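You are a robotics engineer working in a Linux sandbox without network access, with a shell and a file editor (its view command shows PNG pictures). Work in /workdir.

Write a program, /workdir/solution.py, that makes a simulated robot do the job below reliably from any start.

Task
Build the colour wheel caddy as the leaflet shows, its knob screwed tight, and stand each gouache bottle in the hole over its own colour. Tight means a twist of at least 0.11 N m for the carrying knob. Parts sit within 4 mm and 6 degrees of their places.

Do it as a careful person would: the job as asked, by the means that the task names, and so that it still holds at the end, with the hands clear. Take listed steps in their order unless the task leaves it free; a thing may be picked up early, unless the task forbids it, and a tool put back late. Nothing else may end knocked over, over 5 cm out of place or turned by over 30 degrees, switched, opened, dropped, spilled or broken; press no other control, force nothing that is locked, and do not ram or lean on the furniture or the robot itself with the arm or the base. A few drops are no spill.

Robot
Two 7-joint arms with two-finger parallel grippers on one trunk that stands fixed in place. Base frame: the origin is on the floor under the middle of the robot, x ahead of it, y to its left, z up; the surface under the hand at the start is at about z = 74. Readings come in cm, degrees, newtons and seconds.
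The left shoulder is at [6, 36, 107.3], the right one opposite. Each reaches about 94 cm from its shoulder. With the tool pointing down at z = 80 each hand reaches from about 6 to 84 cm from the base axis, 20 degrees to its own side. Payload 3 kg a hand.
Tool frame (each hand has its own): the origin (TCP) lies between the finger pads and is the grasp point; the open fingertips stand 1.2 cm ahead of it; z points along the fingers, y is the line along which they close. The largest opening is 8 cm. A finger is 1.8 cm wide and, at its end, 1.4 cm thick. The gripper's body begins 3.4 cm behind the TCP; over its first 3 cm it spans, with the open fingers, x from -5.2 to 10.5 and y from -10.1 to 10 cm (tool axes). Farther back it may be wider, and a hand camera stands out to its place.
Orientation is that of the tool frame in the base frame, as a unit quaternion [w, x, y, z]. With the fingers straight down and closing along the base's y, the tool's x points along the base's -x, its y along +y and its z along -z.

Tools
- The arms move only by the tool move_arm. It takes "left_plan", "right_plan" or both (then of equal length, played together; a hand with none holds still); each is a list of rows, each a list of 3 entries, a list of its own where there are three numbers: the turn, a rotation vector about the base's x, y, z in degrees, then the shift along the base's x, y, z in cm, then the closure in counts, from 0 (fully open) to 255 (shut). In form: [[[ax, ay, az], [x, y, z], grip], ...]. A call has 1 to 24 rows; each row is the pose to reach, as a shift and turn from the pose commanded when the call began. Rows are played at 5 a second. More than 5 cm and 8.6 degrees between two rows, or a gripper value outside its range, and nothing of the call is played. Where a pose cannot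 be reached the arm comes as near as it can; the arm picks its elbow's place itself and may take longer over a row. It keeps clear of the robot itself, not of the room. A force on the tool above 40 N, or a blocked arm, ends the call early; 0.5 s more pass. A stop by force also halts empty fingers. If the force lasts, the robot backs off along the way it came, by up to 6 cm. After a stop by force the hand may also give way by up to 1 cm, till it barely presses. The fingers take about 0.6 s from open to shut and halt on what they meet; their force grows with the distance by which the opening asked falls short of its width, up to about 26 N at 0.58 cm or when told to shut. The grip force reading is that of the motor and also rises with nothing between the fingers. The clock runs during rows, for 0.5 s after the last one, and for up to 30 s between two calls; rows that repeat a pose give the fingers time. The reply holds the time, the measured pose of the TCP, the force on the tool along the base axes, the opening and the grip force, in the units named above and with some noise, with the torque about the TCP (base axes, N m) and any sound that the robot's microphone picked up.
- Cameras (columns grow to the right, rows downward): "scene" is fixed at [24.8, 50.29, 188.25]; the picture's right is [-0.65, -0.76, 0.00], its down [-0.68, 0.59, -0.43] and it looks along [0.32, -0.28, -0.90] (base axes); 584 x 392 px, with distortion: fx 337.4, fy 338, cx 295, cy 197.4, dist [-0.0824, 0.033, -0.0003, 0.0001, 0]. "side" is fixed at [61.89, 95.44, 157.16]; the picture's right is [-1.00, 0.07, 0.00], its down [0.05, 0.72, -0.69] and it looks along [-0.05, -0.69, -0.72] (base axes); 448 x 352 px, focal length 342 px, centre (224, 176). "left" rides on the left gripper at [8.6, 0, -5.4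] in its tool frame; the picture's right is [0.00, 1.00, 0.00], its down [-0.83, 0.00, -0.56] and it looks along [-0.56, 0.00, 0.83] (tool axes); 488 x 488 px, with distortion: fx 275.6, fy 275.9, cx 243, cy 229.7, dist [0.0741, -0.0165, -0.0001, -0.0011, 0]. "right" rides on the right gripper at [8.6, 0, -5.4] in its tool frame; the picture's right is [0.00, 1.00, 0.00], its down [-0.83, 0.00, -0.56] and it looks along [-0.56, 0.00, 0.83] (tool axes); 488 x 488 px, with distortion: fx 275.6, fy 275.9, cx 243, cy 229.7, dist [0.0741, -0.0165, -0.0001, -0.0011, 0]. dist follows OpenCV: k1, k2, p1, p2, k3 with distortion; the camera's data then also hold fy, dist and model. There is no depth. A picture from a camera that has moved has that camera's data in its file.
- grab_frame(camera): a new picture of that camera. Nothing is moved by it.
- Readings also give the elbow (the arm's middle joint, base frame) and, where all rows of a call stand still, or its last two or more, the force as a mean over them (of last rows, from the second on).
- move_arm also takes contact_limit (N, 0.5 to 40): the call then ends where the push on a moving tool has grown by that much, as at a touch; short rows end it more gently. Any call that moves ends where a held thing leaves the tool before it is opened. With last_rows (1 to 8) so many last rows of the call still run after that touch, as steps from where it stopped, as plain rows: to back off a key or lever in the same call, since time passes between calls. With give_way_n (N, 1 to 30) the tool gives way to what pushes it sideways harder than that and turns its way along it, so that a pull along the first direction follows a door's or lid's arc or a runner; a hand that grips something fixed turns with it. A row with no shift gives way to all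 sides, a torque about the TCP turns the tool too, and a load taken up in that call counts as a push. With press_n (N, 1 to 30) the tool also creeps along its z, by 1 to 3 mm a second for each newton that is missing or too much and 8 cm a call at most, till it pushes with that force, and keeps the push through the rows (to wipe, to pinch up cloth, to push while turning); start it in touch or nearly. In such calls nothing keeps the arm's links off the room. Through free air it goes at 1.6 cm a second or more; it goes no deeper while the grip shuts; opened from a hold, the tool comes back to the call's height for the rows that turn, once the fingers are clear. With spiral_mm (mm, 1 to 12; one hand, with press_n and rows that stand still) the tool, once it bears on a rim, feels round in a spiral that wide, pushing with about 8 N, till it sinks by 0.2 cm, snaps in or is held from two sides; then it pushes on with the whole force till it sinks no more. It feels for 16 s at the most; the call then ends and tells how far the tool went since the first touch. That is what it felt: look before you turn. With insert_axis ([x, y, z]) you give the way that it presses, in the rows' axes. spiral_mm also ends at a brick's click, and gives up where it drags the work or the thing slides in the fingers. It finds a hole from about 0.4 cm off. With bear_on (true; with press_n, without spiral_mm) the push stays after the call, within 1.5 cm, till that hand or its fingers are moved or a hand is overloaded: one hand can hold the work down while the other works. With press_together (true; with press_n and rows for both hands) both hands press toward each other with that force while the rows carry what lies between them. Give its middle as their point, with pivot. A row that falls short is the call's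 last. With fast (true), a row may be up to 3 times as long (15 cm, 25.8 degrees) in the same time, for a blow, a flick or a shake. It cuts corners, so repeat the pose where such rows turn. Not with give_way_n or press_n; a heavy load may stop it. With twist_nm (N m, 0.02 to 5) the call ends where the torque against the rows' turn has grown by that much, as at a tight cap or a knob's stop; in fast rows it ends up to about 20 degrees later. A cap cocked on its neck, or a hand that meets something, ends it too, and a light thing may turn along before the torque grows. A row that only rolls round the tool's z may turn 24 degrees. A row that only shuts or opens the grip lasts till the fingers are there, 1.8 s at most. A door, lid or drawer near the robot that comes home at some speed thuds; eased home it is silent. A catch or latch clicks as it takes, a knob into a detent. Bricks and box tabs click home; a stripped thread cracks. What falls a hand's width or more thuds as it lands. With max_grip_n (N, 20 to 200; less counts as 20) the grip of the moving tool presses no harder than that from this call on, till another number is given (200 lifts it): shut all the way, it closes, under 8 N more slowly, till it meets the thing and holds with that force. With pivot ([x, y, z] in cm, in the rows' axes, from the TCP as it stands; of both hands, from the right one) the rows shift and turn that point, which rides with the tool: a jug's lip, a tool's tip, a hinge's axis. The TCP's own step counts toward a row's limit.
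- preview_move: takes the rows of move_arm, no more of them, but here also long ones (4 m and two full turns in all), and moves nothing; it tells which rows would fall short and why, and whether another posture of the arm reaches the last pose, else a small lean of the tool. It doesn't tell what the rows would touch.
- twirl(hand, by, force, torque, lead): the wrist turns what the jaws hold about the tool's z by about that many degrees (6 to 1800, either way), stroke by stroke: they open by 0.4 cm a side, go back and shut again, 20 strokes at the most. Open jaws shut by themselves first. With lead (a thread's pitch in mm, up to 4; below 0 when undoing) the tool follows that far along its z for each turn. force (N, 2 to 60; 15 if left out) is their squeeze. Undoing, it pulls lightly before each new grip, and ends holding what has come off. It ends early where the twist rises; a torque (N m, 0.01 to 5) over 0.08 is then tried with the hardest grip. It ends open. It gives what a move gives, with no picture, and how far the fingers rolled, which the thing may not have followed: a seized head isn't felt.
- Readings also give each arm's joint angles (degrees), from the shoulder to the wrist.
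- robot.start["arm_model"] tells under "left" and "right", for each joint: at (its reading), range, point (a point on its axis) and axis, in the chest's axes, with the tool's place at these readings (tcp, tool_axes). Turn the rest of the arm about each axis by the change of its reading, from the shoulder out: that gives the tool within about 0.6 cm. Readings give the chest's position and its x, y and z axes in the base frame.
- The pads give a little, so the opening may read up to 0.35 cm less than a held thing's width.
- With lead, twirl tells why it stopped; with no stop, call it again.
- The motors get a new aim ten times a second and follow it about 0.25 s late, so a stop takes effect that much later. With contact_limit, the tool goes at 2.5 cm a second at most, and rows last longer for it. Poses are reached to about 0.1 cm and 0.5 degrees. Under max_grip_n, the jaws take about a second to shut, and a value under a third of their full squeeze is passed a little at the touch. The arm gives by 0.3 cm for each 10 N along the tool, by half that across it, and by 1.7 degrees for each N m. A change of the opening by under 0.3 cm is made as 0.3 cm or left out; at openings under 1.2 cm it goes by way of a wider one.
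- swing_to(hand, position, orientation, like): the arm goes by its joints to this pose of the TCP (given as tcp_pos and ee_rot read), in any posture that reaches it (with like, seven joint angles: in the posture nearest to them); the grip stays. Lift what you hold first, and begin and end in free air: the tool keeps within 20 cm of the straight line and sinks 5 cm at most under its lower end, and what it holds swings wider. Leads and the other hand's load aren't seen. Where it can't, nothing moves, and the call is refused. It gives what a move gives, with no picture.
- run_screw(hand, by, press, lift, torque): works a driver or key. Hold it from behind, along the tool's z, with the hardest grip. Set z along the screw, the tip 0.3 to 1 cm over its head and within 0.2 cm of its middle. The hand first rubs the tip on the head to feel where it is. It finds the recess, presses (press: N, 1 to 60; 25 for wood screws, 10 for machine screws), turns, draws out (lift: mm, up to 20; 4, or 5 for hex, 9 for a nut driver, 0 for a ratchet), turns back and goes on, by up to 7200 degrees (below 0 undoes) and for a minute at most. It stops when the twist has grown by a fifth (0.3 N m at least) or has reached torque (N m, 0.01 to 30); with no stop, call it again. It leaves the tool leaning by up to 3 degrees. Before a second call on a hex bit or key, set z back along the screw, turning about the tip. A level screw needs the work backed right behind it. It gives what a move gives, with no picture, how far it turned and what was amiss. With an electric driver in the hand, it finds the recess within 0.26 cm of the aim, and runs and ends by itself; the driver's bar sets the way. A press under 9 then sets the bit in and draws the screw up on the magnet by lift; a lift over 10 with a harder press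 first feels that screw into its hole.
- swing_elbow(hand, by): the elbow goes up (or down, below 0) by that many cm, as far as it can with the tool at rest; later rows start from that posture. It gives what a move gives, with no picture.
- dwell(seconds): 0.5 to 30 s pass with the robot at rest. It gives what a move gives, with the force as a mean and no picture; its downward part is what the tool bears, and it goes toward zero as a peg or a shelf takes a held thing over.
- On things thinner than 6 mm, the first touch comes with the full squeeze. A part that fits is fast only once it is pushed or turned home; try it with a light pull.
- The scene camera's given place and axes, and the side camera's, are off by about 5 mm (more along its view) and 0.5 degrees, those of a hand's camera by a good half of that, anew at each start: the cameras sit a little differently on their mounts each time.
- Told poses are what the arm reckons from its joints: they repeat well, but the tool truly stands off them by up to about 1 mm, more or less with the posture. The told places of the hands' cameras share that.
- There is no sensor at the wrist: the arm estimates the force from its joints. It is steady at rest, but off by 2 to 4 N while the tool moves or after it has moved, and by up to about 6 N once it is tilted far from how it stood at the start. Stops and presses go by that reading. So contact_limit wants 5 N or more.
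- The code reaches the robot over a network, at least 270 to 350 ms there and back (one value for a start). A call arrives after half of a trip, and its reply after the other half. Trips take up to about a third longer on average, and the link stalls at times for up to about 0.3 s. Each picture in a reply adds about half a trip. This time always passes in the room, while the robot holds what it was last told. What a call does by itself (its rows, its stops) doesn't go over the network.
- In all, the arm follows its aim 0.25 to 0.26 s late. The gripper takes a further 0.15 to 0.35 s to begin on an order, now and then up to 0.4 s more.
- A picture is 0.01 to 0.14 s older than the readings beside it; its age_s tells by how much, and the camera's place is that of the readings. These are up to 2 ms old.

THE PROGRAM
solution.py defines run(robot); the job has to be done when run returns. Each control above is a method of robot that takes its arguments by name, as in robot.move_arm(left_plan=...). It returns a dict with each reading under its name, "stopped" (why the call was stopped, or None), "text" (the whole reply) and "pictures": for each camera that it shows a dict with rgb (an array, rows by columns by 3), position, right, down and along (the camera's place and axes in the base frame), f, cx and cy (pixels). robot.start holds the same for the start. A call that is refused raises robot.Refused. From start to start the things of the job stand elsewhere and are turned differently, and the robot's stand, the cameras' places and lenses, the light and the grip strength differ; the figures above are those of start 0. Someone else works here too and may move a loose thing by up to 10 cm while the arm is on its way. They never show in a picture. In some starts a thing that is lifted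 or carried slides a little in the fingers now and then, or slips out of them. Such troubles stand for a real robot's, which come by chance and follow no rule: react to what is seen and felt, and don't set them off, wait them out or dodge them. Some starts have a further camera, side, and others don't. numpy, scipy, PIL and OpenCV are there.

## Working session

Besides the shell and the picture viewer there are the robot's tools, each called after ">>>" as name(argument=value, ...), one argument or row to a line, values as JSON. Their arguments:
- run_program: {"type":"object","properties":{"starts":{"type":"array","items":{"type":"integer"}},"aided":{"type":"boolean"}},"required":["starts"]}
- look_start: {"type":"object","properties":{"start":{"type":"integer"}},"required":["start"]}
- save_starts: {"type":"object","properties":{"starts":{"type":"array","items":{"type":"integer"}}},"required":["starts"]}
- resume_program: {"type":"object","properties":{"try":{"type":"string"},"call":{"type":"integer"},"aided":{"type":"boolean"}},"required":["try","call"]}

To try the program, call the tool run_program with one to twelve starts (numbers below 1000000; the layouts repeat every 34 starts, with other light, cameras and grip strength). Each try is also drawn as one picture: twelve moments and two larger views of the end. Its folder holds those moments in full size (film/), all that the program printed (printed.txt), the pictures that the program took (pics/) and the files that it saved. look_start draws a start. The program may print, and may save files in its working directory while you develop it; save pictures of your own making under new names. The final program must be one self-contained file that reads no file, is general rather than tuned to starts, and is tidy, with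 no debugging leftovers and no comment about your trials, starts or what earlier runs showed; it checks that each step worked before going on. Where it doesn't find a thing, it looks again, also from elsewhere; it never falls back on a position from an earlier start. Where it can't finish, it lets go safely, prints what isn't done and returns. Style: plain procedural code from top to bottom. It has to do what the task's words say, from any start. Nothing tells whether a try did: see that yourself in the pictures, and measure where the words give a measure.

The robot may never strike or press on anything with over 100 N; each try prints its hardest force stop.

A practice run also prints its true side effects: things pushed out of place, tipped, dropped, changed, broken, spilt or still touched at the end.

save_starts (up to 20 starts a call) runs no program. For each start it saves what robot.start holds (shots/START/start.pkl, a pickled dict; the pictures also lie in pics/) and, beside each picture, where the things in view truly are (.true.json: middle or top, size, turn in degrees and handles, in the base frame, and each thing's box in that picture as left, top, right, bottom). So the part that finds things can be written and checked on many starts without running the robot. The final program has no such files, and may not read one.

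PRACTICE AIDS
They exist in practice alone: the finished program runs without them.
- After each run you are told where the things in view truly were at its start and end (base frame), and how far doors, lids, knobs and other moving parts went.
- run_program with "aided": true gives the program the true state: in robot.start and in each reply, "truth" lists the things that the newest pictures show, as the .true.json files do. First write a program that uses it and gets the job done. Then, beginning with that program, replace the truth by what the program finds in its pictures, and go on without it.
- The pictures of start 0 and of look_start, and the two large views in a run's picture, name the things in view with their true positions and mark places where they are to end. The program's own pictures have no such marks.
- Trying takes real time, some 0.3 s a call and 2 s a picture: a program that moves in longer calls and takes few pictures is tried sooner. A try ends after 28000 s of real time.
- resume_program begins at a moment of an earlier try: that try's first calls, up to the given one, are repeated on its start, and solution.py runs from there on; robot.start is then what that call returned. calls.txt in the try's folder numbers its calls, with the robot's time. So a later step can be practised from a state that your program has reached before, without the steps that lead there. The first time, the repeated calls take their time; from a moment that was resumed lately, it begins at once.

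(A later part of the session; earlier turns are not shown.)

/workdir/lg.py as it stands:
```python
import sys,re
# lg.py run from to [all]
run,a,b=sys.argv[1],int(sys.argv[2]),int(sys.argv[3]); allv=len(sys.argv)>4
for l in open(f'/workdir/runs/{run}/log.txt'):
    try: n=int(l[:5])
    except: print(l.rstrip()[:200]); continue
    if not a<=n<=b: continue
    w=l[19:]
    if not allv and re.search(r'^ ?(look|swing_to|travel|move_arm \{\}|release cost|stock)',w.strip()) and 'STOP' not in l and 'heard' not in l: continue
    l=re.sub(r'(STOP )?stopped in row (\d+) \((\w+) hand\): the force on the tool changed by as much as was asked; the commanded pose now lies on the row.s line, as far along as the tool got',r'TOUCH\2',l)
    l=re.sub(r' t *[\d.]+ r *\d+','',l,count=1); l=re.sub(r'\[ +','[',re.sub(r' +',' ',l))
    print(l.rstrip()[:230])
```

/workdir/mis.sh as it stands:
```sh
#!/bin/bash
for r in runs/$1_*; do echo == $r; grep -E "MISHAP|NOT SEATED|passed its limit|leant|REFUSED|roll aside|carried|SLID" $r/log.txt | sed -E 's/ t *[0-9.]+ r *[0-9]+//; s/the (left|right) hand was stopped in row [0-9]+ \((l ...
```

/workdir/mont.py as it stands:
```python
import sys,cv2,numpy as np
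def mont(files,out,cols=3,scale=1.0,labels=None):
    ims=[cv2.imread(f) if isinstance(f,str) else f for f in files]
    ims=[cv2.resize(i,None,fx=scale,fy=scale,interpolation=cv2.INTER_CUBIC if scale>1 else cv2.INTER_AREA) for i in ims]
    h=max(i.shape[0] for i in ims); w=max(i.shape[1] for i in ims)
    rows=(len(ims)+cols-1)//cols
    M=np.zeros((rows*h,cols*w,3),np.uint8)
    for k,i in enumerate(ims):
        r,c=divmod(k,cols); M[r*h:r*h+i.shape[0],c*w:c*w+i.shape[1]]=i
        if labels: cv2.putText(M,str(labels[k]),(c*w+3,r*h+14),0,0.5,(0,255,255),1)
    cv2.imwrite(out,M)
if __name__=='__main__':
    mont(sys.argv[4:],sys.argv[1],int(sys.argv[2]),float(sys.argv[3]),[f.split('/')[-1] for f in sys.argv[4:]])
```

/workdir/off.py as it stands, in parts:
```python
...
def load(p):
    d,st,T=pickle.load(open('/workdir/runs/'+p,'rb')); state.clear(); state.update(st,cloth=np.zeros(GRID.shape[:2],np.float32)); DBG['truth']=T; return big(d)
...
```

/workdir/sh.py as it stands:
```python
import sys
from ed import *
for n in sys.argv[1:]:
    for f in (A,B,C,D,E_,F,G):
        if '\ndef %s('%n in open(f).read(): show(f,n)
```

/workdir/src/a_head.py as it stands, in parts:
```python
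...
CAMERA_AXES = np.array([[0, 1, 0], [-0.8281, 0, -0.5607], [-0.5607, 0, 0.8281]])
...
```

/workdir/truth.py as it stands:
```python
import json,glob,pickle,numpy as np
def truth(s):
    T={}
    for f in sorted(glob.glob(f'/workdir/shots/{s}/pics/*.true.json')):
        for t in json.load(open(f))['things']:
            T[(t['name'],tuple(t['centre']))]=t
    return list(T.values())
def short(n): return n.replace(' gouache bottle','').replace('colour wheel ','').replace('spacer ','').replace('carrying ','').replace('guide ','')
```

View /workdir/runs/055_start244/film.png

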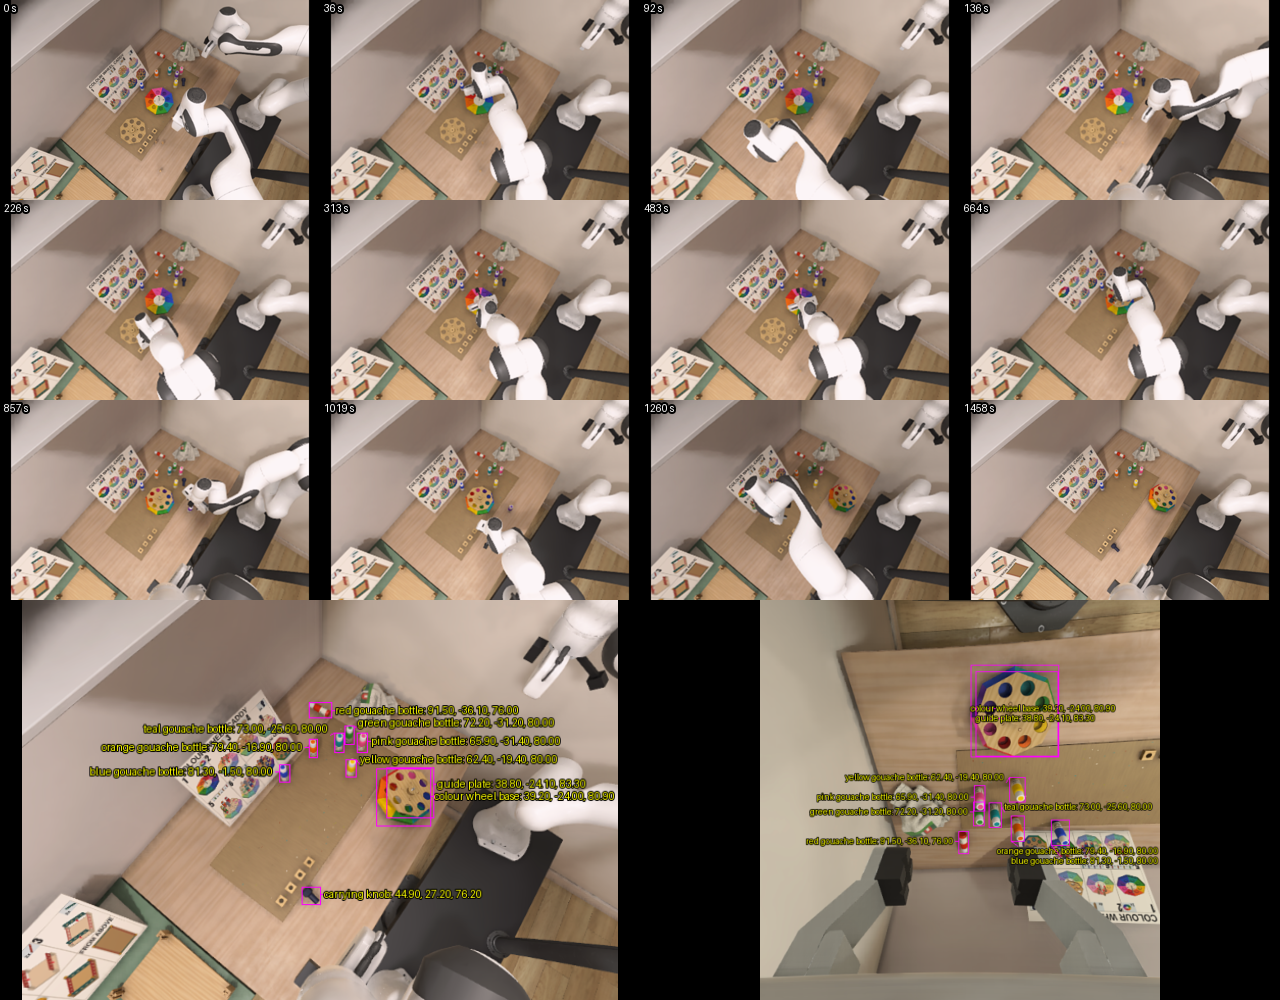

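```bash
cd /workdir && grep -h "calibrated" runs/055_*/log.txt runs/053_*/log.txt runs/050_*/log.txt | sed -E 's/ t *[0-9.]+ r *[0-9]+//' | cut -c1-190; python3 lg.py 055_start244 0 140 all | grep -E "base \[|at grip|hold pillar|feel" | cut -c1-170 | head -20
```

```text
  29 calibrated left [68.98  5.34 77.26] score 1.91 7 [ 0.19  0.2  -0.19 -0.21 -0.33 -0.01] 1.004607686998382 TRUE[colour e[-0.02 -0.06 -0.13] tilt 0.0/0]
  40 calibrated right [69.03  5.36 77.34] score 1.06 6 [-0.18 -0.   -0.19 -0.13 -0.11 -0.13] 1.004607686998382 TRUE[colour e[ 0.03 -0.04 -0.05] tilt 0.0/0]
  29 calibrated left [66.84 13.91 77.41] score 0.88 7 [ 0.08 -0.16  0.35 -0.07 -0.19 -0.18] 0.9962948546851796 TRUE[colour e[ 0.04  0.01 -0.  ] tilt 0.0/0]
  40 calibrated right [66.82 13.88 77.4 ] score 1.12 6 [ 0.29  0.08 -0.15 -0.08  0.07  0.17] 0.9962948546851796 TRUE[colour e[ 0.02 -0.02 -0.01] tilt 0.0/0]
  29 calibrated left [64.57 -1.64 77.23] score 2.14 7 [ 0.78  0.14 -0.86 -0.26  0.05 -0.03] 0.9936478022943479 TRUE[colour e[-0.03  0.06  0.02] tilt 0.0/0]
  40 calibrated right [64.53 -1.65 77.25] score 0.93 7 [-0.2   0.02 -0.21  0.01 -0.11 -0.08] 0.9936478022943479 TRUE[colour e[-0.07  0.05  0.04] tilt 0.0/0]
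  29 calibrated left [64.24  9.87 76.68] score 1.52 7 [ 0.35 -0.24 -0.4  -0.16  0.09  0.13] 0.9832073167136067 TRUE[colour e[-0.06 -0.03  0.04] tilt 0.0/0]
  40 calibrated right [64.29  9.88 76.62] score 0.97 6 [ 0.09 -0.01 -0.16 -0.04 -0.03 -0.23] 0.9832073167136067 TRUE[colour e[-0.01 -0.02 -0.03] tilt 0.0/0]
  29 calibrated left [74.93  2.03 76.3 ] score 0.95 7 [-0.1   0.08  0.22 -0.34 -0.12 -0.19] 0.9491591356402884 TRUE[colour e[-0.07  0.03 -0.03] tilt 0.0/0]
  40 calibrated right [74.88  2.06 76.31] score 1.07 6 [ 0.14 -0.07 -0.12  0.06  0.16  0.43] 0.9491591356402884 TRUE[colour e[-0.12  0.06 -0.02] tilt 0.0/0]
  29 calibrated left [76.57 11.65 75.97] score 1.97 7 [ 0.2  -0.    0.25 -0.04 -0.17  0.25] 0.9609173806065613 TRUE[colour e[-0.03 -0.05  0.07] tilt 0.0/0]
  40 calibrated right [76.56 11.79 75.97] score 2.73 6 [ 0.45 -0.23 -0.36  0.08  0.05 -0.12] 0.9609173806065613 TRUE[colour e[-0.04  0.09  0.06] tilt 0.0/0]
  29 calibrated left [70.55 14.67 77.55] score 0.53 7 [-0.08  0.12 -0.21 -0.01 -0.19  0.16] 0.9473353864820465 TRUE[colour e[-0.05  0.07  0.02] tilt 0.0/0]
  40 calibrated right [70.62 14.49 77.53] score 1.90 6 [-0.11  0.28  0.11  0.11  0.19  0.23] 0.9473353864820465 TRUE[colour e[ 0.02 -0.11 -0.01] tilt 0.0/0]
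  29 calibrated left [62.71 -6.02 75.95] score 1.30 6 [-0.05  0.02  0.17  0.06  0.14  0.09] 0.9729425688717728 TRUE[colour e[ 0.01  0.08 -0.02] tilt 0.0/0]
  40 calibrated right [62.77 -6.08 76.01] score 2.42 8 [ 0.17  0.11 -0.31  0.14 -0.31  0.23] 0.9729425688717728 TRUE[colour e[0.07 0.02 0.04] tilt 0.0/0]
  30 calibrated left [71.2  -6.78 75.74] score 0.84 6 [ 0.16 -0.29 -0.3  -0.34 -0.08  0.15] 0.9611414443049219 TRUE[colour e[-0.    0.02 -0.06] tilt 0.0/0]
  41 calibrated right [71.2  -6.8  75.83] score 1.04 8 [-0.42  0.1   0.   -0.14 -0.    0.05] 0.9611414443049219 TRUE[colour e[-0.    0.    0.03] tilt 0.0/0]
  29 calibrated left [77.08 -2.73 75.8 ] score 1.26 6 [-0.24  0.09  0.03  0.13  0.01  0.21] 0.9353825816778726 TRUE[colour e[-0.02 -0.03  0.03] tilt 0.0/0]
  40 calibrated right [77.14 -2.63 75.86] score 1.56 7 [-0.38 -0.29  0.08  0.05 -0.06  0.21] 0.9353825816778726 TRUE[colour e[0.04 0.07 0.1 ] tilt 0.0/0]
  29 calibrated left [67.41  0.37 77.26] score 1.24 7 [-0.09 -0.06  0.02 -0.16 -0.27  0.05] 0.9674857546091608 TRUE[colour e[ 0.01  0.07 -0.12] tilt 0.0/0]
  40 calibrated right [67.44  0.35 77.3 ] score 1.02 6 [ 0.33  0.08 -0.41  0.04  0.18  0.18] 0.9674857546091608 TRUE[colour e[ 0.04  0.05 -0.08] tilt 0.0/0]
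  29 calibrated left [73.63  9.86 76.97] score 1.06 7 [-0.42  0.13 -0.06 -0.24 -0.23 -0.03] 0.9459683482443204 TRUE[colour e[-0.07  0.06  0.13] tilt 0.0/0]
  40 calibrated right [73.67  9.79 76.93] score 1.31 6 [ 0.09 -0.3  -0.26  0.03 -0.23  0.11] 0.9459683482443204 TRUE[colour e[-0.03 -0.01  0.09] tilt 0.0/0]
  29 calibrated left [68.53  8.89 77.44] score 0.90 7 [-0.12 -0.11 -0.16  0.03  0.03  0.01] 1.0023554412545652 TRUE[colour e[-0.07 -0.01 -0.05] tilt 0.0/0]
  40 calibrated right [68.59  8.89 77.5 ] score 1.05 6 [ 0.09  0.03  0.08  0.35 -0.04  0.14] 1.0023554412545652 TRUE[colour e[-0.01 -0.01  0.  ] tilt 0.0/0]
  29 calibrated left [65.28 -0.3  76.03] score 1.14 7 [ 0.06  0.11  0.21  0.06 -0.07 -0.04] 0.9678425526027846 TRUE[colour e[ 0.08  0.1  -0.06] tilt 0.0/0]
  40 calibrated right [65.25 -0.41 76.09] score 1.97 7 [ 0.1   0.29 -0.19  0.35  0.08  0.23] 0.9678425526027846 TRUE[colour e[ 0.05 -0.01  0.  ] tilt 0.0/0]
  29 calibrated left [65.07 16.16 77.22] score 1.59 7 [ 0.45  0.02 -0.39 -0.24 -0.02 -0.02] 0.9460085249284337 TRUE[colour e[-0.03 -0.14 -0.02] tilt 0.0/0]
  40 calibrated right [65.11 16.35 77.21] score 2.25 6 [ 0.32 -0.1   0.17 -0.42 -0.03 -0.  ] 0.9460085249284337 TRUE[colour e[ 0.01  0.05 -0.03] tilt 0.0/0]
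  29 calibrated left [68.4  12.8  77.27] score 0.80 7 [ 0.32 -0.15  0.03  0.06 -0.05 -0.1 ] 0.9464834705009552 TRUE[colour e[ 0.   -0.    0.03] tilt 0.0/0]
  40 calibrated right [68.36 12.81 77.22] score 0.92 6 [-0.05  0.14 -0.37  0.03 -0.2   0.03] 0.9464834705009552 TRUE[colour e[-0.04  0.01 -0.02] tilt 0.0/0]
  29 calibrated left [65.39 -4.86 76.52] score 1.08 6 [ 0.43  0.11 -0.07  0.02 -0.19 -0.18] 0.9838819898814387 TRUE[colour e[-0.01  0.04 -0.02] tilt 0.0/0]
  40 calibrated right [65.42 -4.89 76.6 ] score 1.81 7 [ 0.27 -0.09  0.02  0.1   0.09 -0.24] 0.9838819898814387 TRUE[colour e[0.02 0.01 0.06] tilt 0.0/0]
  29 calibrated left [66.9   6.   77.16] score 0.84 7 [ 0.08  0.    0.31  0.04 -0.03  0.05] 0.9952391862360926 TRUE[colour e[ 0.   -0.   -0.06] tilt 0.0/0]
  40 calibrated right [66.94  6.   77.16] score 2.02 6 [ 0.14 -0.01  0.02 -0.43  0.2   0.4 ] 0.9952391862360926 TRUE[colour e[ 0.04 -0.   -0.05] tilt 0.0/0]
  29 calibrated left [67.69  8.73 76.69] score 1.29 7 [ 0.01  0.21  0.17 -0.15 -0.31 -0.16] 0.9970101417233064 TRUE[colour e[-0.01  0.13 -0.02] tilt 0.0/0]
  40 calibrated right [67.75  8.54 76.79] score 0.80 6 [ 0.05  0.09  0.04 -0.09  0.09  0.07] 0.9970101417233064 TRUE[colour e[ 0.05 -0.06  0.08] tilt 0.0/0]
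  29 calibrated left [67.47  1.16 76.61] score 0.95 7 [-0.18 -0.18  0.37 -0.17 -0.27  0.  ] 0.9741886749616765 TRUE[colour e[-0.03 -0.04  0.05] tilt 0.0/0]
  40 calibrated right [67.47  1.17 76.57] score 0.83 6 [ 0.15  0.01 -0.33 -0.18 -0.05  0.09] 0.9741886749616765 TRUE[colour e[-0.03 -0.03  0.  ] tilt 0.0/0]
  29 calibrated left [79.67  9.83 77.14] score 1.10 7 [ 0.17  0.23  0.17  0.32 -0.09  0.23] 0.9383440142296778 TRUE[colour e[ 0.07  0.03 -0.02] tilt 0.0/0]
  40 calibrated right [79.65  9.81 77.2 ] score 1.09 5 [-0.06  0.05  0.04  0.01 -0.33  0.2 ] 0.9383440142296778 TRUE[colour e[0.05 0.01 0.04] tilt 0.0/0]
  29 calibrated left [72.55  4.99 76.62] score 1.49 7 [ 0.22 -0.22 -0.6  -0.06 -0.1  -0.07] 0.9992884923148034 TRUE[colour e[ 0.05 -0.01 -0.08] tilt 0.0/0]
  40 calibrated right [72.53  5.12 76.81] score 1.58 6 [ 0.1  -0.   -0.63 -0.23  0.09  0.03] 0.9992884923148034 TRUE[colour e[0.03 0.12 0.11] tilt 0.0/0]
  29 calibrated left [64.68  4.75 76.65] score 1.32 7 [-0.28  0.02  0.19  0.35 -0.13 -0.37] 0.9309144527115653 TRUE[colour e[-0.02  0.05 -0.03] tilt 0.0/0]
  40 calibrated right [64.66  4.79 76.63] score 0.80 6 [ 0.08  0.03 -0.08 -0.13  0.06  0.14] 0.9309144527115653 TRUE[colour e[-0.04  0.09 -0.05] tilt 0.0/0]
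  29 calibrated left [71.25 -0.17 76.75] score 1.28 6 [-0.3   0.17 -0.08  0.04  0.23  0.12] 0.9411761227767153 TRUE[colour e[0.05 0.03 0.1 ] tilt 0.0/0]
  40 calibrated right [71.16 -0.14 76.7 ] score 1.55 6 [-0.62  0.21  0.22 -0.05 -0.14  0.27] 0.9411761227767153 TRUE[colour e[-0.04  0.06  0.05] tilt 0.0/0]
  29 calibrated left [62.69 -6.11 76.02] score 1.52 5 [ 0.01  0.3   0.61 -0.01  0.2  -0.01] 0.9782116388020765 TRUE[colour e[-0.01 -0.01  0.06] tilt 0.0/0]
  40 calibrated right [62.71 -6.13 75.97] score 2.16 8 [ 0.19 -0.1  -0.03 -0.03  0.17  0.06] 0.9782116388020765 TRUE[colour e[ 0.01 -0.03  0.01] tilt 0.0/0]
  29 calibrated left [73.74  9.83 76.82] score 1.38 7 [ 0.55 -0.36 -0.27  0.17 -0.22  0.01] 0.9478620411511022 TRUE[colour e[ 0.04  0.03 -0.02] tilt 0.0/0]
  40 calibrated right [73.67  9.77 76.93] score 1.70 6 [ 0.13  0.26 -0.39 -0.13 -0.03 -0.04] 0.9478620411511022 TRUE[colour e[-0.03 -0.03  0.09] tilt 0.0/0]
  29 calibrated left [70.29 18.29 76.49] score 1.77 8 [-0.    0.42 -0.24 -0.24  0.03 -0.23] 0.9330966103754046 TRUE[colour e[-0.01 -0.01  0.12] tilt 0.0/0]
  40 calibrated right [70.29 18.32 76.24] score 2.18 6 [-0.    0.14  0.23  0.26 -0.24  0.14] 0.9330966103754046 TRUE[colour e[-0.01  0.02 -0.14] tilt 0.0/0]
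  29 calibrated left [67.33  3.82 77.76] score 2.35 7 [-0.24 -0.27 -0.13 -0.18  0.14  0.1 ] 0.9796238361781611 TRUE[colour e[0.03 0.12 0.01] tilt 0.0/0]
  40 calibrated right [67.3   3.79 77.67] score 1.14 6 [-0.09  0.04  0.12  0.08 -0.04 -0.09] 0.9796238361781611 TRUE[colour e[ 0.    0.09 -0.08] tilt 0.0/0]
  29 calibrated left [62.07 21.92 76.81] score 1.15 8 [ 0.46 -0.17 -0.29 -0.13 -0.01 -0.06] 0.9988127746695039 TRUE[colour e[-0.03  0.02  0.01] tilt 0.0/0]
  40 calibrated right [62.06 21.93 76.8 ] score 0.81 5 [ 0.19 -0.07  0.32 -0.17 -0.27 -0.05] 0.9988127746695039 TRUE[colour e[-0.04  0.03 -0.  ] tilt 0.0/0]
  29 calibrated left [68.49  6.36 77.31] score 0.83 7 [-0.14 -0.15 -0.01  0.16 -0.25 -0.15] 0.9637969926733446 TRUE[colour e[-0.01  0.06  0.01] tilt 0.0/0]
  40 calibrated right [68.48  6.29 77.3 ] score 0.79 6 [-0.05  0.13  0.07  0.12  0.06  0.11] 0.9637969926733446 TRUE[colour e[-0.02 -0.01  0.01] tilt 0.0/0]
  29 calibrated left [64.34  1.76 76.75] score 1.04 7 [-0.    0.01  0.2  -0.07 -0.25 -0.36] 1.0036517749042484 TRUE[colour e[ 0.04 -0.04 -0.04] tilt 0.0/0]
  40 calibrated right [64.29  1.71 76.78] score 1.16 7 [ 0.44  0.07 -0.3  -0.03  0.22  0.13] 1.0036517749042484 TRUE[colour e[-0.01 -0.09 -0.01] tilt 0.0/0]
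  29 calibrated left [65.56 -4.43 75.84] score 1.48 6 [ 0.59  0.09  0.26  0.15 -0.05 -0.23] 0.9640149891342393 TRUE[colour e[ 0.06 -0.03 -0.06] tilt 0.0/0]
  40 calibrated right [65.53 -4.34 75.9 ] score 2.01 7 [-0.08 -0.04  0.09 -0.32  0.04  0.36] 0.9640149891342393 TRUE[colour e[0.03 0.06 0.  ] tilt 0.0/0]
 89 at grip [0.01 0.03 -0.02] 0.80 TRUE[spacer e[-0.03 0.02 0.05] tilt 0.0/0] tcp err [-0.05 0.05 0.04]
 94 hold pillar same 0.87 TRUE[spacer e[-0.01 0.01 0. ] tilt 0.3/1]
 98 hold pillar same 0.80 TRUE[spacer e[0.05 0.05 0.06] tilt 0.2/0]
 98 base [0.01 -0.01 -0.02] -0.01 score 0.93 251 TRUE[colour e[-0.05 0.04 0.02] tilt 0.0/0]
 101 hold pillar same 0.82 TRUE[spacer e[0.02 0.04 -0. ] tilt 0.3/1]
 101 base [-0.02 0.02 -0. ] 0.02 score 0.91 253 TRUE[colour e[-0.08 0.06 0.02] tilt 0.0/0]
 105 feel [0. 0. 0.] at [0.01 -0.01 -0.06] tool [0. -0.01] [-0.3, 0.0, 0.9]
 111 base [-0. -0. -0.01] -0.01 score 0.94 475 TRUE[colour e[-0.08 0.06 0.01] tilt 0.0/0]
 119 at grip [0. 0. -0.01] 0.84 TRUE[spacer e[-0.01 0.06 0.09] tilt 0.0/0] tcp err [-0.01 0.01 -0.07]
 124 hold pillar same 0.97 TRUE[spacer e[-0.01 0.06 0.06] tilt 0.0/1]
 128 hold pillar same 0.65 TRUE[spacer e[-0.03 0. 0.08] tilt 0.5/0]
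 128 base [0.04 -0.02 0.02] 0.01 score 0.96 233 TRUE[colour e[-0.04 0.04 0.03] tilt 0.0/0]
 131 hold pillar same 0.85 TRUE[spacer e[0.02 -0.05 0.09] tilt 0.2/0]
 131 base [-0.01 -0.01 -0.02] 0.02 score 0.94 220 TRUE[colour e[-0.05 0.04 0. ] tilt 0.0/0]
 135 feel [0. 0. 0.] at [0.05 -0.03 0.36] tool [-0.05 0. ] [1.5, -0.1, 3.5]
 136 hold pillar same 0.88 TRUE[spacer e[0.02 -0.02 0.08] tilt 0.2/1]
 140 feel [-0.04 0. 0. ] at [-0.09 -0.03 0.4 ] tool [0.07 0.07] [1.3, -0.5, 1.1]
```

```bash
cd /workdir && cat src/b_vision.py; python3 sh.py look look_at
```

```text
# ---------------------------------------------------------------- pictures

def make_view(picture, hand, width):
    axes = np.array([picture["right"], picture["down"], picture["along"]], float)
    R = Rotation.from_matrix(axes.T @ CAMERA_AXES).as_matrix()
    image = cv2.GaussianBlur(picture["rgb"].astype(np.float32), (0, 0), 0.7)
    return dict(hand=hand, width=width, R=R, P=np.array(picture["position"]) - R @ CAMERA_AT, image=image,
                f=np.array([picture["f"], picture.get("fy", picture["f"])]),
                centre=np.array([picture["cx"], picture["cy"]]), dist=np.array(picture.get("dist", np.zeros(5))))


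def camera(view):
    """The camera's place and axes, with the correction of its mount."""
    eye = state["eye"][view["hand"]]
    return view["P"] + view["R"] @ (CAMERA_AT + eye[:3]), CAMERA_AXES @ (view["R"] @ turn(eye[3:])).T


def project(view, points):
    origin, axes = camera(view)
    p = (points - origin) @ axes.T
    z = np.maximum(p[..., 2], 1e-3)
    x, y = p[..., 0] / z, p[..., 1] / z
    k1, k2, p1, p2, k3 = view["dist"]
    r2 = np.minimum(x * x + y * y, 2.5)
    g = 1 + r2 * (k1 + r2 * (k2 + r2 * k3))
    u = x * g + 2 * p1 * x * y + p2 * (r2 + 2 * x * x)
    v = y * g + 2 * p2 * x * y + p1 * (r2 + 2 * y * y)
    return np.clip(np.stack([u, v], -1) * view["f"] + view["centre"], -5000, 5000)


def sample(image, uv, how=cv2.INTER_LINEAR):
    if not len(uv):
        return np.zeros(uv.shape[:-1] + image.shape[2:], image.dtype)
    grid = uv.astype(np.float32).reshape(len(uv), -1, 2)
    return cv2.remap(image, grid, None, how).reshape(uv.shape[:-1] + image.shape[2:])


def open_part(view):
    """The part of a picture that the hand itself does not cover."""
    known = state["calibrated"][view["hand"]]
    if view.get("masked") != known:
        mask = np.zeros(view["image"].shape[:2], np.float32)
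        mask[3:445, 3:-3] = 1
        grow, gap = (0.15 if known else 0.7), view["width"] / 2
        for side in (-1, 1):
            corners = [(x * (wide + grow), side * y, z) for z, wide, thick in ((1.1 + grow, 0.9, 1.4), (-3.7, 1.1, 2.7))
                       for x in (-1, 1) for y in (gap - grow, gap + thick + grow)]
            hull = cv2.convexHull(project(view, view["P"] + np.array(corners) @ view["R"].T).astype(np.int32))
            cv2.fillConvexPoly(mask, hull, 0)
        view["mask"], view["masked"] = mask, known
    return view["mask"]


def sees(view, points, solids=()):
    shown = sample(open_part(view), project(view, points)) > 0.99
    return shown & ~hidden(points, camera(view)[0], solids, -0.08)


# ---------------------------------------------------------------- fitting outlines to pictures

def circle(centre, radius, count):
    angles = np.arange(count) * 360 / count
    return np.asarray(centre) + polar(radius, angles), polar(1, angles + 90)


def line(a, b, count):
    a, b = np.asarray(a, float), np.asarray(b, float)
    return a + ((np.arange(count) + 0.5) / count)[:, None] * (b - a), np.tile(unit(b - a), (count, 1))


def octagon(apothem, z):
    corners = polar(apothem / np.cos(np.pi / 8), np.arange(9) * 45 - 22.5) + z * UP
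    return [line(a, b, 8) for a, b in zip(corners, corners[1:])]


def faces(kind, points, eye):
    """Which points on a thing it does not hide itself from an eye, all in its own frame."""
    return ~hidden(points, eye, [(a * UP, UP, b - a, r, ()) for a, b, r in STACK[kind]], 0.02)


def outline(kind, eye):
    """Points and tangents of the edges that show from an eye, both in the thing's own frame."""
    if kind == "base":
        parts = octagon(BASE_APOTHEM, 0) + [circle([0, 0, 0], 4.365, 32)]
        parts += [line(polar(4.6, a), polar(11.2, a), 8) for a in np.arange(8) * 45 + 22.5]
        parts += [circle(c, 1.641, 12) for c in polar(BOTTLE_RING, np.arange(8) * 45)]
        parts += [circle(c, 0.404, 10) for c in polar(PIN_RING, np.arange(4) * 90 + 45)]
    elif kind == "plate":
        parts = octagon(PLATE_APOTHEM, 0) + [circle([0, 0, BOSS], 1.59, 20), circle([0, 0, BOSS], 0.433, 10)]
        parts += [circle(c, PLATE_HOLE, 16) for c in polar(BOTTLE_RING, np.arange(8) * 45)]
        parts += [circle(c, 0.46, 10) for c in polar(PIN_RING, np.arange(4) * 90 + 45)]
    elif kind == "board":
        corners = np.array([[1, 1, 0], [-1, 1, 0], [-1, -1, 0], [1, -1, 0], [1, 1, 0]]) * [*BOARD_HALF, 0]
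        parts = [line(a, b, int(norm(b - a))) for a, b in zip(corners, corners[1:])]
    elif kind == "leaflet":
        corners = np.array([[0, 1, 1], [0, 1, 0], [0, -1, 0], [0, -1, 1]]) * [0, LEAFLET_HALF, LEAFLET_TALL]
        parts = [line(a, b, 40) for a, b in zip(corners / state["scale"], corners[1:] / state["scale"])]
    else:
        parts = [circle([0, 0, z], r, int(8 + 10 * r)) for z, r in RIMS[kind]]
        away = norm(flat(eye))
        for a, b, r in STACK[kind]:
            if away > r:
                spread = np.degrees(np.arccos(r / away))
                for side in polar(r, heading(eye) + np.array([-spread, spread])):
                    parts.append(line(side + (a + 0.15) * UP, side + (b - 0.15) * UP, int(1 + 2.5 * (b - a))))
    points, tangents = (np.concatenate(p) for p in zip(*parts))
    keep = faces(kind, points, eye)
    return points[keep], tangents[keep]


def find_edges(view, points, tangents, reach):
    """For each outline point the nearest clear edge across it: its pixel, the normal and a weight."""
    uv = project(view, points)
    along = unit(project(view, points + 0.01 * tangents) - uv)
    across = along[:, ::-1] * [-1, 1]
    steps = np.arange(-reach - 1.5, reach + 1.51, 0.5)
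    grid = uv[:, None] + steps[:, None] * across[:, None]
    strip = sum(sample(view["image"], grid + k * along[:, None], cv2.INTER_CUBIC) for k in (-1.2, 0, 1.2)) / 3
    slope, steps = norm(strip[:, 2:] - strip[:, :-2]), steps[2:-2]
    mid = slope[:, 1:-1]
    peaks = mid * (mid >= slope[:, 2:]) * (mid > slope[:, :-2])
    best = (np.sqrt(peaks) * np.exp(-0.5 * (steps / (0.7 * reach)) ** 2)).argmax(1)
    rows = np.arange(len(points))
    a, b, c = slope[rows, best], slope[rows, best + 1], slope[rows, best + 2]
    offset = steps[best] + np.clip(0.25 * (a - c) / (a - 2 * b + c - 1e-9), -0.5, 0.5)
    weight = np.clip((peaks[rows, best] - 2) / 8, 0, 1)
    return uv + offset[:, None] * across, across, weight


def visible_outline(thing, view, solids):
    eye = (camera(view)[0] - thing["c"]) @ thing["R"] / state["scale"]
    points, tangents = outline(thing["kind"], eye)
    keep = sees(view, point_on(thing, points), solids)
    return points[keep], tangents[keep]


def fit(thing, views, shift, twist, reaches, solids=()):
    """Pull a thing's outline onto the edges in the views.

    shift and twist tell how far it may be off along and about the robot's axes. The result's
    "score" is the share of its outline that lies on edges.
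    """
    spread, x = np.r_[np.ones(3) * shift, np.ones(3) * twist], np.zeros(6)
    free, start = np.flatnonzero(spread), middle(thing)

    def posed(x):
        spin = turn(x[3:])
        return dict(thing, c=start + x[:3] + spin @ (thing["c"] - start), R=spin @ thing["R"])

    def misses(moved, found):
        return np.concatenate([((project(v, point_on(moved, p)) - uv) * n).sum(1) for v, p, uv, n, _ in found])

    result = dict(thing, score=0.0, seen=0)
    for reach in reaches:
        found = []
        for view in views:
            points, tangents = visible_outline(result, view, solids)
            if len(points) > 3:
                found.append((view, points, *find_edges(view, point_on(result, points), tangents @ result["R"].T, reach)))
        if not found:
            return dict(result, score=0.0, seen=0)
        strength, miss = np.concatenate([f[4] for f in found]), misses(result, found)
        J = np.stack([(misses(posed(x + 1e-3 * np.eye(6)[i]), found) - miss) * 1e3 for i in free], 1)
        prior, step = np.diag(4 / spread[free] ** 2), np.zeros(len(free))
        for _ in range(6):
            w = strength / (1 + ((miss + J @ step) / (reach / 3)) ** 2) ** 2
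            step = -np.linalg.solve(J.T @ (J * w[:, None]) + prior, J.T @ (w * miss) + prior @ x[free])
        x[free] += step
        result = dict(posed(x), seen=len(miss), score=np.mean(strength * np.exp(-(miss + J @ step) ** 2)))
    return result

def look(hand):
    picture = state["robot"].grab_frame(camera=hand)["pictures"][hand]
    note("look", hand, count=1)  #D
    return make_view(picture, hand, opening(hand))

def look_at(point, count, hands=HANDS, height=24.0):
    """Pictures of a place from several sides, taken by the hand that gets there best."""
    yaws, pitches = (a.ravel() for a in np.meshgrid(np.arange(0, 360, 30.0), [20, 10, 0, -12, -25, -40]))
    R = np.array([tool_axes(yaw, pitch) for yaw, pitch in zip(yaws, pitches)])
    eyes = flat(point) + (state["desk"] + height) * UP - polar((state["desk"] + height - point[2]) * np.tan(np.radians(20 - pitches)), yaws)
    P = eyes - R @ CAMERA_AT
    costs = {h: pose_costs(h, P, R, 8, all_things()) + np.abs(pitches) / 30 for h in hands}
    hand = min(hands, key=lambda h: np.sort(np.minimum(costs[h], 20))[:12].sum() - 4 * (norm(pose(h)[0] - park_place(h)) > 2))
    traits, chosen = np.c_[eyes / 12, R[:, :, 0], 2.5 * R[:, :, 2]], []
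    for _ in range(count):
        novelty = np.min([np.minimum(norm(traits - traits[k]), 2) for k in chosen] + [np.full(len(P), 2)], axis=0)
        merit = 2 * novelty - costs[hand]
        if np.isfinite(merit.max()):
            chosen.append(int(merit.argmax()))
    if chosen:
        make_way_for(hand)
        widen(hand)
    views = []
    for k in sorted(chosen, key=lambda k: wrap(yaws[k] - heading(point - shoulder(hand)) + 45 * SIDE[hand])):
        travel(hand, P[k], R[k])
        views.append(look(hand))
    return views
```

```bash
cd /workdir && python3 lg.py 055_start244 111 330 all | grep -E "PLAN|base \[|at grip|hold pillar s|feel|seated" | cut -c1-170 | head -80
```

```text
 111 base [-0. -0. -0.01] -0.01 score 0.94 475 TRUE[colour e[-0.08 0.06 0.01] tilt 0.0/0]
 111 seated? pillar 3 [0.02 -0. -0.02] tilt 0.4 score 0.82 100 TRUE[spacer e[-0. 0.04 -0.01] tilt 0.4/0]
 111 PLAN pillar None [46.91 24.13 77.18] tilt 0 left ((4.5, 30, 0, 1.8), (345)) cost 1.7 pillar 2 [62.01 0.6 76.43] 0.0
 119 at grip [0. 0. -0.01] 0.84 TRUE[spacer e[-0.01 0.06 0.09] tilt 0.0/0] tcp err [-0.01 0.01 -0.07]
 124 hold pillar same 0.97 TRUE[spacer e[-0.01 0.06 0.06] tilt 0.0/1]
 128 hold pillar same 0.65 TRUE[spacer e[-0.03 0. 0.08] tilt 0.5/0]
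 128 base [0.04 -0.02 0.02] 0.01 score 0.96 233 TRUE[colour e[-0.04 0.04 0.03] tilt 0.0/0]
 131 hold pillar same 0.85 TRUE[spacer e[0.02 -0.05 0.09] tilt 0.2/0]
 131 base [-0.01 -0.01 -0.02] 0.02 score 0.94 220 TRUE[colour e[-0.05 0.04 0. ] tilt 0.0/0]
 135 feel [0. 0. 0.] at [0.05 -0.03 0.36] tool [-0.05 0. ] [1.5, -0.1, 3.5]
 136 hold pillar same 0.88 TRUE[spacer e[0.02 -0.02 0.08] tilt 0.2/1]
 140 feel [-0.04 0. 0. ] at [-0.09 -0.03 0.4 ] tool [0.07 0.07] [1.3, -0.5, 1.1]
 141 hold pillar same 0.90 TRUE[spacer e[0.04 -0.03 0.11] tilt 0.3/1]
 145 feel [0.02 0.06 0. ] at [-0.01 0.03 0.39] tool [0.03 -0.02] [-0.4, -0.5, 3.2]
 146 hold pillar same 0.95 TRUE[spacer e[0.05 -0.04 0.1 ] tilt 0.2/0]
 150 feel [-0.02 -0.08 0. ] at [-0.02 -0.04 0.36] tool [0.01 0.04] [-1.0, 3.4, 3.7]
 151 hold pillar same 0.96 TRUE[spacer e[0.05 -0.01 0.1 ] tilt 0.3/0]
 155 feel [0.08 0.06 0. ] at [0.08 -0.01 0.38] tool [-0.07 -0.03] [0.7, 0.1, 1.8]
 156 hold pillar same 0.95 TRUE[spacer e[0.03 -0.01 0.08] tilt 0.0/0]
 160 feel [-0.1 0.06 0. ] at [-0.08 0.1 0.37] tool [0.12 -0.06] [1.0, -0.1, 2.6]
 161 hold pillar same 0.96 TRUE[spacer e[0.07 0.01 0.1 ] tilt 0.3/0]
 166 feel [0.04 -0.1 0. ] at [0.03 -0.11 0.39] tool [-0.07 0.08] [0.5, 0.6, 2.1]
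 167 hold pillar same 0.93 TRUE[spacer e[0.07 -0.02 0.1 ] tilt 0.2/1]
 171 feel [0.02 0.12 0. ] at [0.04 0.06 0.4 ] tool [-0. -0.07] [0.1, -1.0, 1.5]
 172 hold pillar same 0.96 TRUE[spacer e[0.06 -0.02 0.11] tilt 0.3/1]
 176 feel [0.12 -0.08 0. ] at [0.13 0.02 0.39] tool [-0.1 -0.08] [-1.8, 1.8, 3.1]
 177 hold pillar same 0.95 TRUE[spacer e[0.08 0. 0.12] tilt 0.4/2]
 181 hold pillar same 0.90 TRUE[spacer e[0.09 -0.03 0.11] tilt 0.5/2]
 181 base [-0.18 -0.03 0.03] 0.88 score 0.96 224 TRUE[colour e[-0.03 0.01 0.03] tilt 0.0/0]
 184 hold pillar same 0.73 TRUE[spacer e[0.08 -0.04 0.07] tilt 0.1/2]
 184 base [-0.02 0. -0.02] -0.01 score 0.95 219 TRUE[colour e[-0.04 0.01 0.02] tilt 0.0/0]
 187 feel [0. 0. 0.] at [-0.02 -0.02 1.14] tool [0.01 0.03] [0.1, -0.7, 3.9]
 188 hold pillar same 0.92 TRUE[spacer e[0.12 0.02 0.07] tilt 0.1/2]
 192 feel [0.06 0.06 0. ] at [0.06 0.04 1.14] tool [-0.03 -0.06] [0.3, 0.0, 2.2]
 193 hold pillar same 0.96 TRUE[spacer e[0.05 -0.03 0.07] tilt 0.4/2]
 197 feel [-0.06 0.1 0. ] at [-0.06 0.12 1.15] tool [0.11 -0.08] [0.7, -0.3, 2.2]
 198 hold pillar same 0.95 TRUE[spacer e[0.06 -0.02 0.07] tilt 0.4/2]
 202 feel [0.08 -0.1 0. ] at [0.04 -0.09 1.16] tool [-0.07 0.06] [-1.2, -0.7, 2.0]
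 203 hold pillar same 0.90 TRUE[spacer e[0.06 -0.04 0.08] tilt 0.2/2]
 207 feel [-0.12 0. 0. ] at [-0.12 -0.02 1.14] tool [0.1 0.07] [-0.4, 0.6, 2.2]
 208 hold pillar same 0.90 TRUE[spacer e[0.12 -0.06 0.08] tilt 0.2/2]
 212 feel [0.16 -0.04 0. ] at [0.21 -0.06 0.38] tool [-0.21 -0.04] [0.4, -0.8, 2.4]
 213 hold pillar same 0.78 TRUE[spacer e[0.03 -0.03 0.11] tilt 0.1/2]
 217 feel [-0.08 -0.14 0. ] at [-0.11 -0.13 0.38] tool [0.04 0.17] [-0.7, -0.2, 2.9]
 218 hold pillar same 0.96 TRUE[spacer e[0.02 0.03 0.11] tilt 0.2/2]
 222 feel [0.06 0.16 0. ] at [0.06 0.17 0.4 ] tool [0.03 -0.18] [-0.9, -3.5, 2.3]
 223 hold pillar same 0.96 TRUE[spacer e[0.06 -0.01 0.02] tilt 0.1/2]
 228 feel [0.14 0.06 0. ] at [0.11 0.13 0.38] tool [-0.04 -0.16] [-2.7, 1.7, 2.4]
 229 hold pillar same 0.96 TRUE[spacer e[0.05 -0.02 0.1 ] tilt 0.1/2]
 236 hold pillar same 0.59 TRUE[spacer e[-0.02 0.06 0.13] tilt 0.3/2]
 238 hold pillar same 0.64 TRUE[spacer e[-0.05 0.07 0.09] tilt 0.2/2]
 261 base [-0.18 -0.04 -0.01] 0.86 score 0.97 844 TRUE[colour e[-0.02 -0.03 0.01] tilt 0.0/0]
 261 seated? pillar 3 [-0.01 -0.03 -0.01] tilt 0.6 score 0.82 156 TRUE[spacer e[0.01 0.06 0.01] tilt 0.6/0]
 261 seated? pillar 1 [0.85 -0.59 -0.33] tilt 21.3 score 0.36 253 TRUE[spacer e[5.19 4.66 -0.31] tilt 21.3/0]
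 261 seated? pillar 2 [0.67 0.54 -0.12] tilt 14.7 score 0.37 253 TRUE[spacer e[0.27 5.38 -0.11] tilt 14.7/0]
 261 seated? pillar 4 [-1.05 -0.43 -0.28] tilt 22.6 score 0.38 222 TRUE[spacer e[3.7 0.08 -0.26] tilt 22.6/0]
 261 PLAN pillar None [47.17 24.01 77.28] tilt 0 left ((4.5, 30, 0, 1.8), (345)) cost 1.3 pillar 2 [61.6 0.44 76.43] 0.0
 268 at grip [0.01 0. -0. ] 0.81 TRUE[spacer e[-0.06 0.02 0.14] tilt 0.0/0] tcp err [0.05 -0.03 0.09]
 273 hold pillar same 0.98 TRUE[spacer e[-0.03 -0. -0.01] tilt 0.0/0]
 277 hold pillar same 0.63 TRUE[spacer e[0.06 -0.04 0.05] tilt 0.2/0]
 277 base [-0.01 -0.02 0.01] 0.01 score 0.97 235 TRUE[colour e[-0.04 -0.05 0.03] tilt 0.0/0]
 280 hold pillar same 0.62 TRUE[spacer e[0.01 -0.03 0.02] tilt 0.3/0]
 280 base [-0.01 0.01 0.01] -0.03 score 0.95 221 TRUE[colour e[-0.04 -0.05 0.03] tilt 0.0/0]
 284 feel [0. 0. 0.] at [-0.03 -0.02 1.08] tool [0.02 0.03] [0.2, -0.2, 1.1]
 285 hold pillar same 0.64 TRUE[spacer e[0.06 -0.07 0.02] tilt 0.4/0]
 290 feel [0.04 0.04 0. ] at [0.08 -0. 0.28] tool [-0.07 -0.04] [0.6, -0.5, 2.9]
 296 base [-0.01 0.02 0.01] -0.01 score 0.94 481 TRUE[colour e[-0.05 -0.02 0.04] tilt 0.0/0]
 296 seated? pillar 2 [-0.03 0.03 0. ] tilt 0.4 score 0.80 104 TRUE[spacer e[0.04 -0.03 0.05] tilt 0.4/0]
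 296 PLAN pillar None [48.32 3.5 77.24] tilt 0 left ((4.5, 30, 0, 1.8), (315)) cost 1.5 pillar 1 [66.32 0.86 76.46] 0.0
 304 at grip [-0. 0.01 0.05] 0.76 TRUE[spacer e[0.06 -0.01 -0. ] tilt 0.0/0] tcp err [-0. -0.04 0.07]
 309 hold pillar same 0.98 TRUE[spacer e[-0.01 -0.04 0.01] tilt 0.1/0]
 313 hold pillar same 0.55 TRUE[spacer e[0.05 0.04 -0.08] tilt 0.5/1]
 313 base [0.03 0. -0.02] 0.01 score 0.97 223 TRUE[colour e[-0.02 -0.02 0.02] tilt 0.0/0]
 316 hold pillar same 0.49 TRUE[spacer e[-0. 0.02 0.01] tilt 0.2/0]
 316 base [-0.03 0.02 0.02] 0.00 score 0.95 213 TRUE[colour e[-0.04 0. 0.04] tilt 0.0/0]
 320 feel [0. 0. 0.] at [-0.01 -0.02 0.24] tool [-0.02 -0.02] [2.7, 0.6, 1.9]
 326 base [0.02 -0. -0.02] -0.04 score 0.96 467 TRUE[colour e[-0.03 0. 0.02] tilt 0.0/0]
 326 seated? pillar 1 [0.04 0.03 -0. ] tilt 0.5 score 0.83 104 TRUE[spacer e[0.08 0.01 0.02] tilt 0.5/0]
 326 PLAN pillar None [32.98 36.75 77.16] tilt 0 right ((4.5, -30, 0, 1.8), (150)) cost 4.2 pillar 4 [66.75 -3.87 76.44] 0.0
```

```bash
cd /workdir && cat > t72.py <<'E'
from off import *
for r in sorted(glob.glob('runs/05[035]_*')):
    run=r[5:]; P={}; out={}
    looks=[]
    for l in open(r+'/log.txt'):
        for m in re.finditer(r' ([lr]) \[([^]]*)\] F',l): P[{'l':'left','r':'right'}[m.group(1)]]=np.array(eval(m.group(2)))
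        if ' look ' in l: looks.append((int(l[:5]),l.split()[-1],P[l.split()[-1]]))
    pics=sorted(glob.glob(r+'/pics/*.json'),key=lambda f:int(os.path.basename(f).split('_')[0]))[-len(looks):]
    if len(pics)<len(looks): continue
    for (n,h,p),f in list(zip(looks,pics))[:60]:
        j=json.load(open(f)); axes=np.array([j['right'],j['down'],j['along']]); R=Rotation.from_matrix(axes.T@CAMERA_AXES).as_matrix()
        out.setdefault(h,[]).append((np.array(j['position'])-p)@R)
    print(run,*[(h,np.median(v,0)) for h,v in out.items()])
E
python3 t72.py; cat dbg.py | sed -n 1,200p | grep -n "def truth_error" -A22
```

```text
050_start217 ('left', array([ 8.57,  0.02, -5.47])) ('right', array([ 8.59, -0.03, -5.49]))
050_start222 ('left', array([ 8.56,  0.02, -5.47])) ('right', array([ 8.59, -0.02, -5.48]))
050_start224 ('left', array([ 8.57, -0.01, -5.45])) ('right', array([ 8.59, -0.06, -5.48]))
050_start235 ('left', array([ 8.57,  0.02, -5.46])) ('right', array([ 8.59, -0.02, -5.49]))
050_start238 ('left', array([ 8.56,  0.  , -5.46])) ('right', array([ 8.59, -0.04, -5.49]))
050_start247 ('left', array([ 8.56,  0.01, -5.46])) ('right', array([ 8.58, -0.03, -5.5 ]))
050_start249 ('left', array([ 8.56,  0.01, -5.47])) ('right', array([ 8.59, -0.03, -5.48]))
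050_start253 ('left', array([ 8.56,  0.02, -5.48])) ('right', array([ 8.59, -0.02, -5.5 ]))
053_start228 ('left', array([ 8.57,  0.02, -5.46])) ('right', array([ 8.59, -0.01, -5.5 ]))
053_start229 ('left', array([ 8.57,  0.02, -5.47])) ('right', array([ 8.58, -0.02, -5.5 ]))
053_start230 ('left', array([ 8.57, -0.  , -5.46])) ('right', array([ 8.59, -0.04, -5.49]))
053_start231 ('left', array([ 8.57,  0.02, -5.46])) ('right', array([ 8.58, -0.02, -5.51]))
053_start232 ('left', array([ 8.56,  0.  , -5.46])) ('right', array([ 8.58, -0.03, -5.5 ]))
053_start233 ('left', array([ 8.56,  0.01, -5.47])) ('right', array([ 8.57, -0.04, -5.49]))
053_start234 ('left', array([ 8.57,  0.01, -5.46])) ('right', array([ 8.6 , -0.03, -5.48]))
053_start236 ('left', array([ 8.56,  0.02, -5.46])) ('right', array([ 8.58, -0.02, -5.49]))
053_start237 ('left', array([ 8.57,  0.01, -5.46])) ('right', array([ 8.59, -0.04, -5.5 ]))
053_start239 ('left', array([ 8.56,  0.02, -5.46])) ('right', array([ 8.58, -0.02, -5.49]))
053_start240 ('left', array([ 8.57,  0.01, -5.47])) ('right', array([ 8.58, -0.03, -5.48]))
053_start242 ('left', array([ 8.57, -0.  , -5.45])) ('right', array([ 8.66, -0.05, -5.43]))
055_start241 ('left', array([ 8.56,  0.01, -5.46])) ('right', array([ 8.58, -0.03, -5.49]))
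055_start243 ('left', array([ 8.56,  0.02, -5.47])) ('right', array([ 8.58, -0.03, -5.5 ]))
055_start244 ('left', array([ 8.38,  0.01, -5.17])) ('right', array([ 8.59, -0.03, -5.49]))
055_start245 ('left', array([ 8.57, -0.01, -5.45])) ('right', array([ 8.59, -0.04, -5.49]))
055_start246 ('left', array([ 8.56,  0.02, -5.46])) ('right', array([ 8.59, -0.03, -5.49]))
055_start248 ('left', array([ 8.57,  0.01, -5.47])) ('right', array([ 8.6 , -0.04, -5.49]))
055_start250 ('left', array([ 8.56,  0.02, -5.45])) ('right', array([ 8.59, -0.03, -5.5 ]))
055_start251 ('left', array([ 8.57,  0.01, -5.47])) ('right', array([ 8.58, -0.03, -5.5 ]))
055_start252 ('left', array([ 8.57,  0.02, -5.46])) ('right', array([ 8.62, -0.02, -5.47]))
055_start254 ('left', array([ 8.56,  0.02, -5.47])) ('right', array([ 8.59, -0.02, -5.5 ]))
055_start255 ('left', array([ 8.56,  0.02, -5.46])) ('right', array([ 8.6 , -0.02, -5.5 ]))
055_start256 ('left', array([ 8.59,  0.  , -5.44])) ('right', array([ 8.6 , -0.04, -5.49]))
25:def truth_error(t):
26-    c = [x for x in DBG["truth"] if t["kind"] in x["name"]]
27-    if not c:
28-        return ""
29-    m = middle(t) + state["scale"] * {"plate": 0.5, "base": 2.6}.get(t["kind"], 0) * t["R"][:, 2]
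30-    x = min(c, key=lambda x: norm(m - x["centre"]))
31-    return "TRUE[%s e%s tilt %.1f/%s]" % (x["name"].split()[0], m - x["centre"], tilt(t), x["tilt"])
32-
33-
34-def small(v):
35-    if isinstance(v, dict) and "image" in v:
36-        return dict({k: x for k, x in v.items() if k not in ("mask", "masked")}, image=np.round(v["image"]).astype(np.uint8))
37-    return type(v)(small(x) for x in v) if isinstance(v, (list, tuple)) else v
38-
39-
40-def dump(tag, data):
41-    DBG["dumps"] += 1
42-    pickle.dump((small(data), {k: v for k, v in state.items() if k not in ("robot", "cloth")}, DBG["truth"]), open("d_%s_%04d.pkl" % (tag, DBG["n"]), "wb"))
43-
44-
45-def checkpoint(tag):
46-    note("CHECKPOINT", tag)
47-    pickle.dump(({k: (np.float16(v) if k == "cloth" else v) for k, v in state.items() if k != "robot"}, DBG["n"]), open("c_%04d.pkl" % DBG["n"], "wb"))
```

>>> save_starts(
  starts=[244,242,256,252],
)

```text
shots/244: start.pkl, pics/000_scene.true.json, pics/000_right.true.json, pics/000_left.true.json, pics/000_side.true.json
shots/242: start.pkl, pics/000_scene.true.json, pics/000_right.true.json, pics/000_left.true.json, pics/000_side.true.json
shots/256: start.pkl, pics/000_scene.true.json, pics/000_right.true.json, pics/000_left.true.json, pics/000_side.true.json
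shots/252: start.pkl, pics/000_scene.true.json, pics/000_right.true.json, pics/000_left.true.json, pics/000_side.true.json
```

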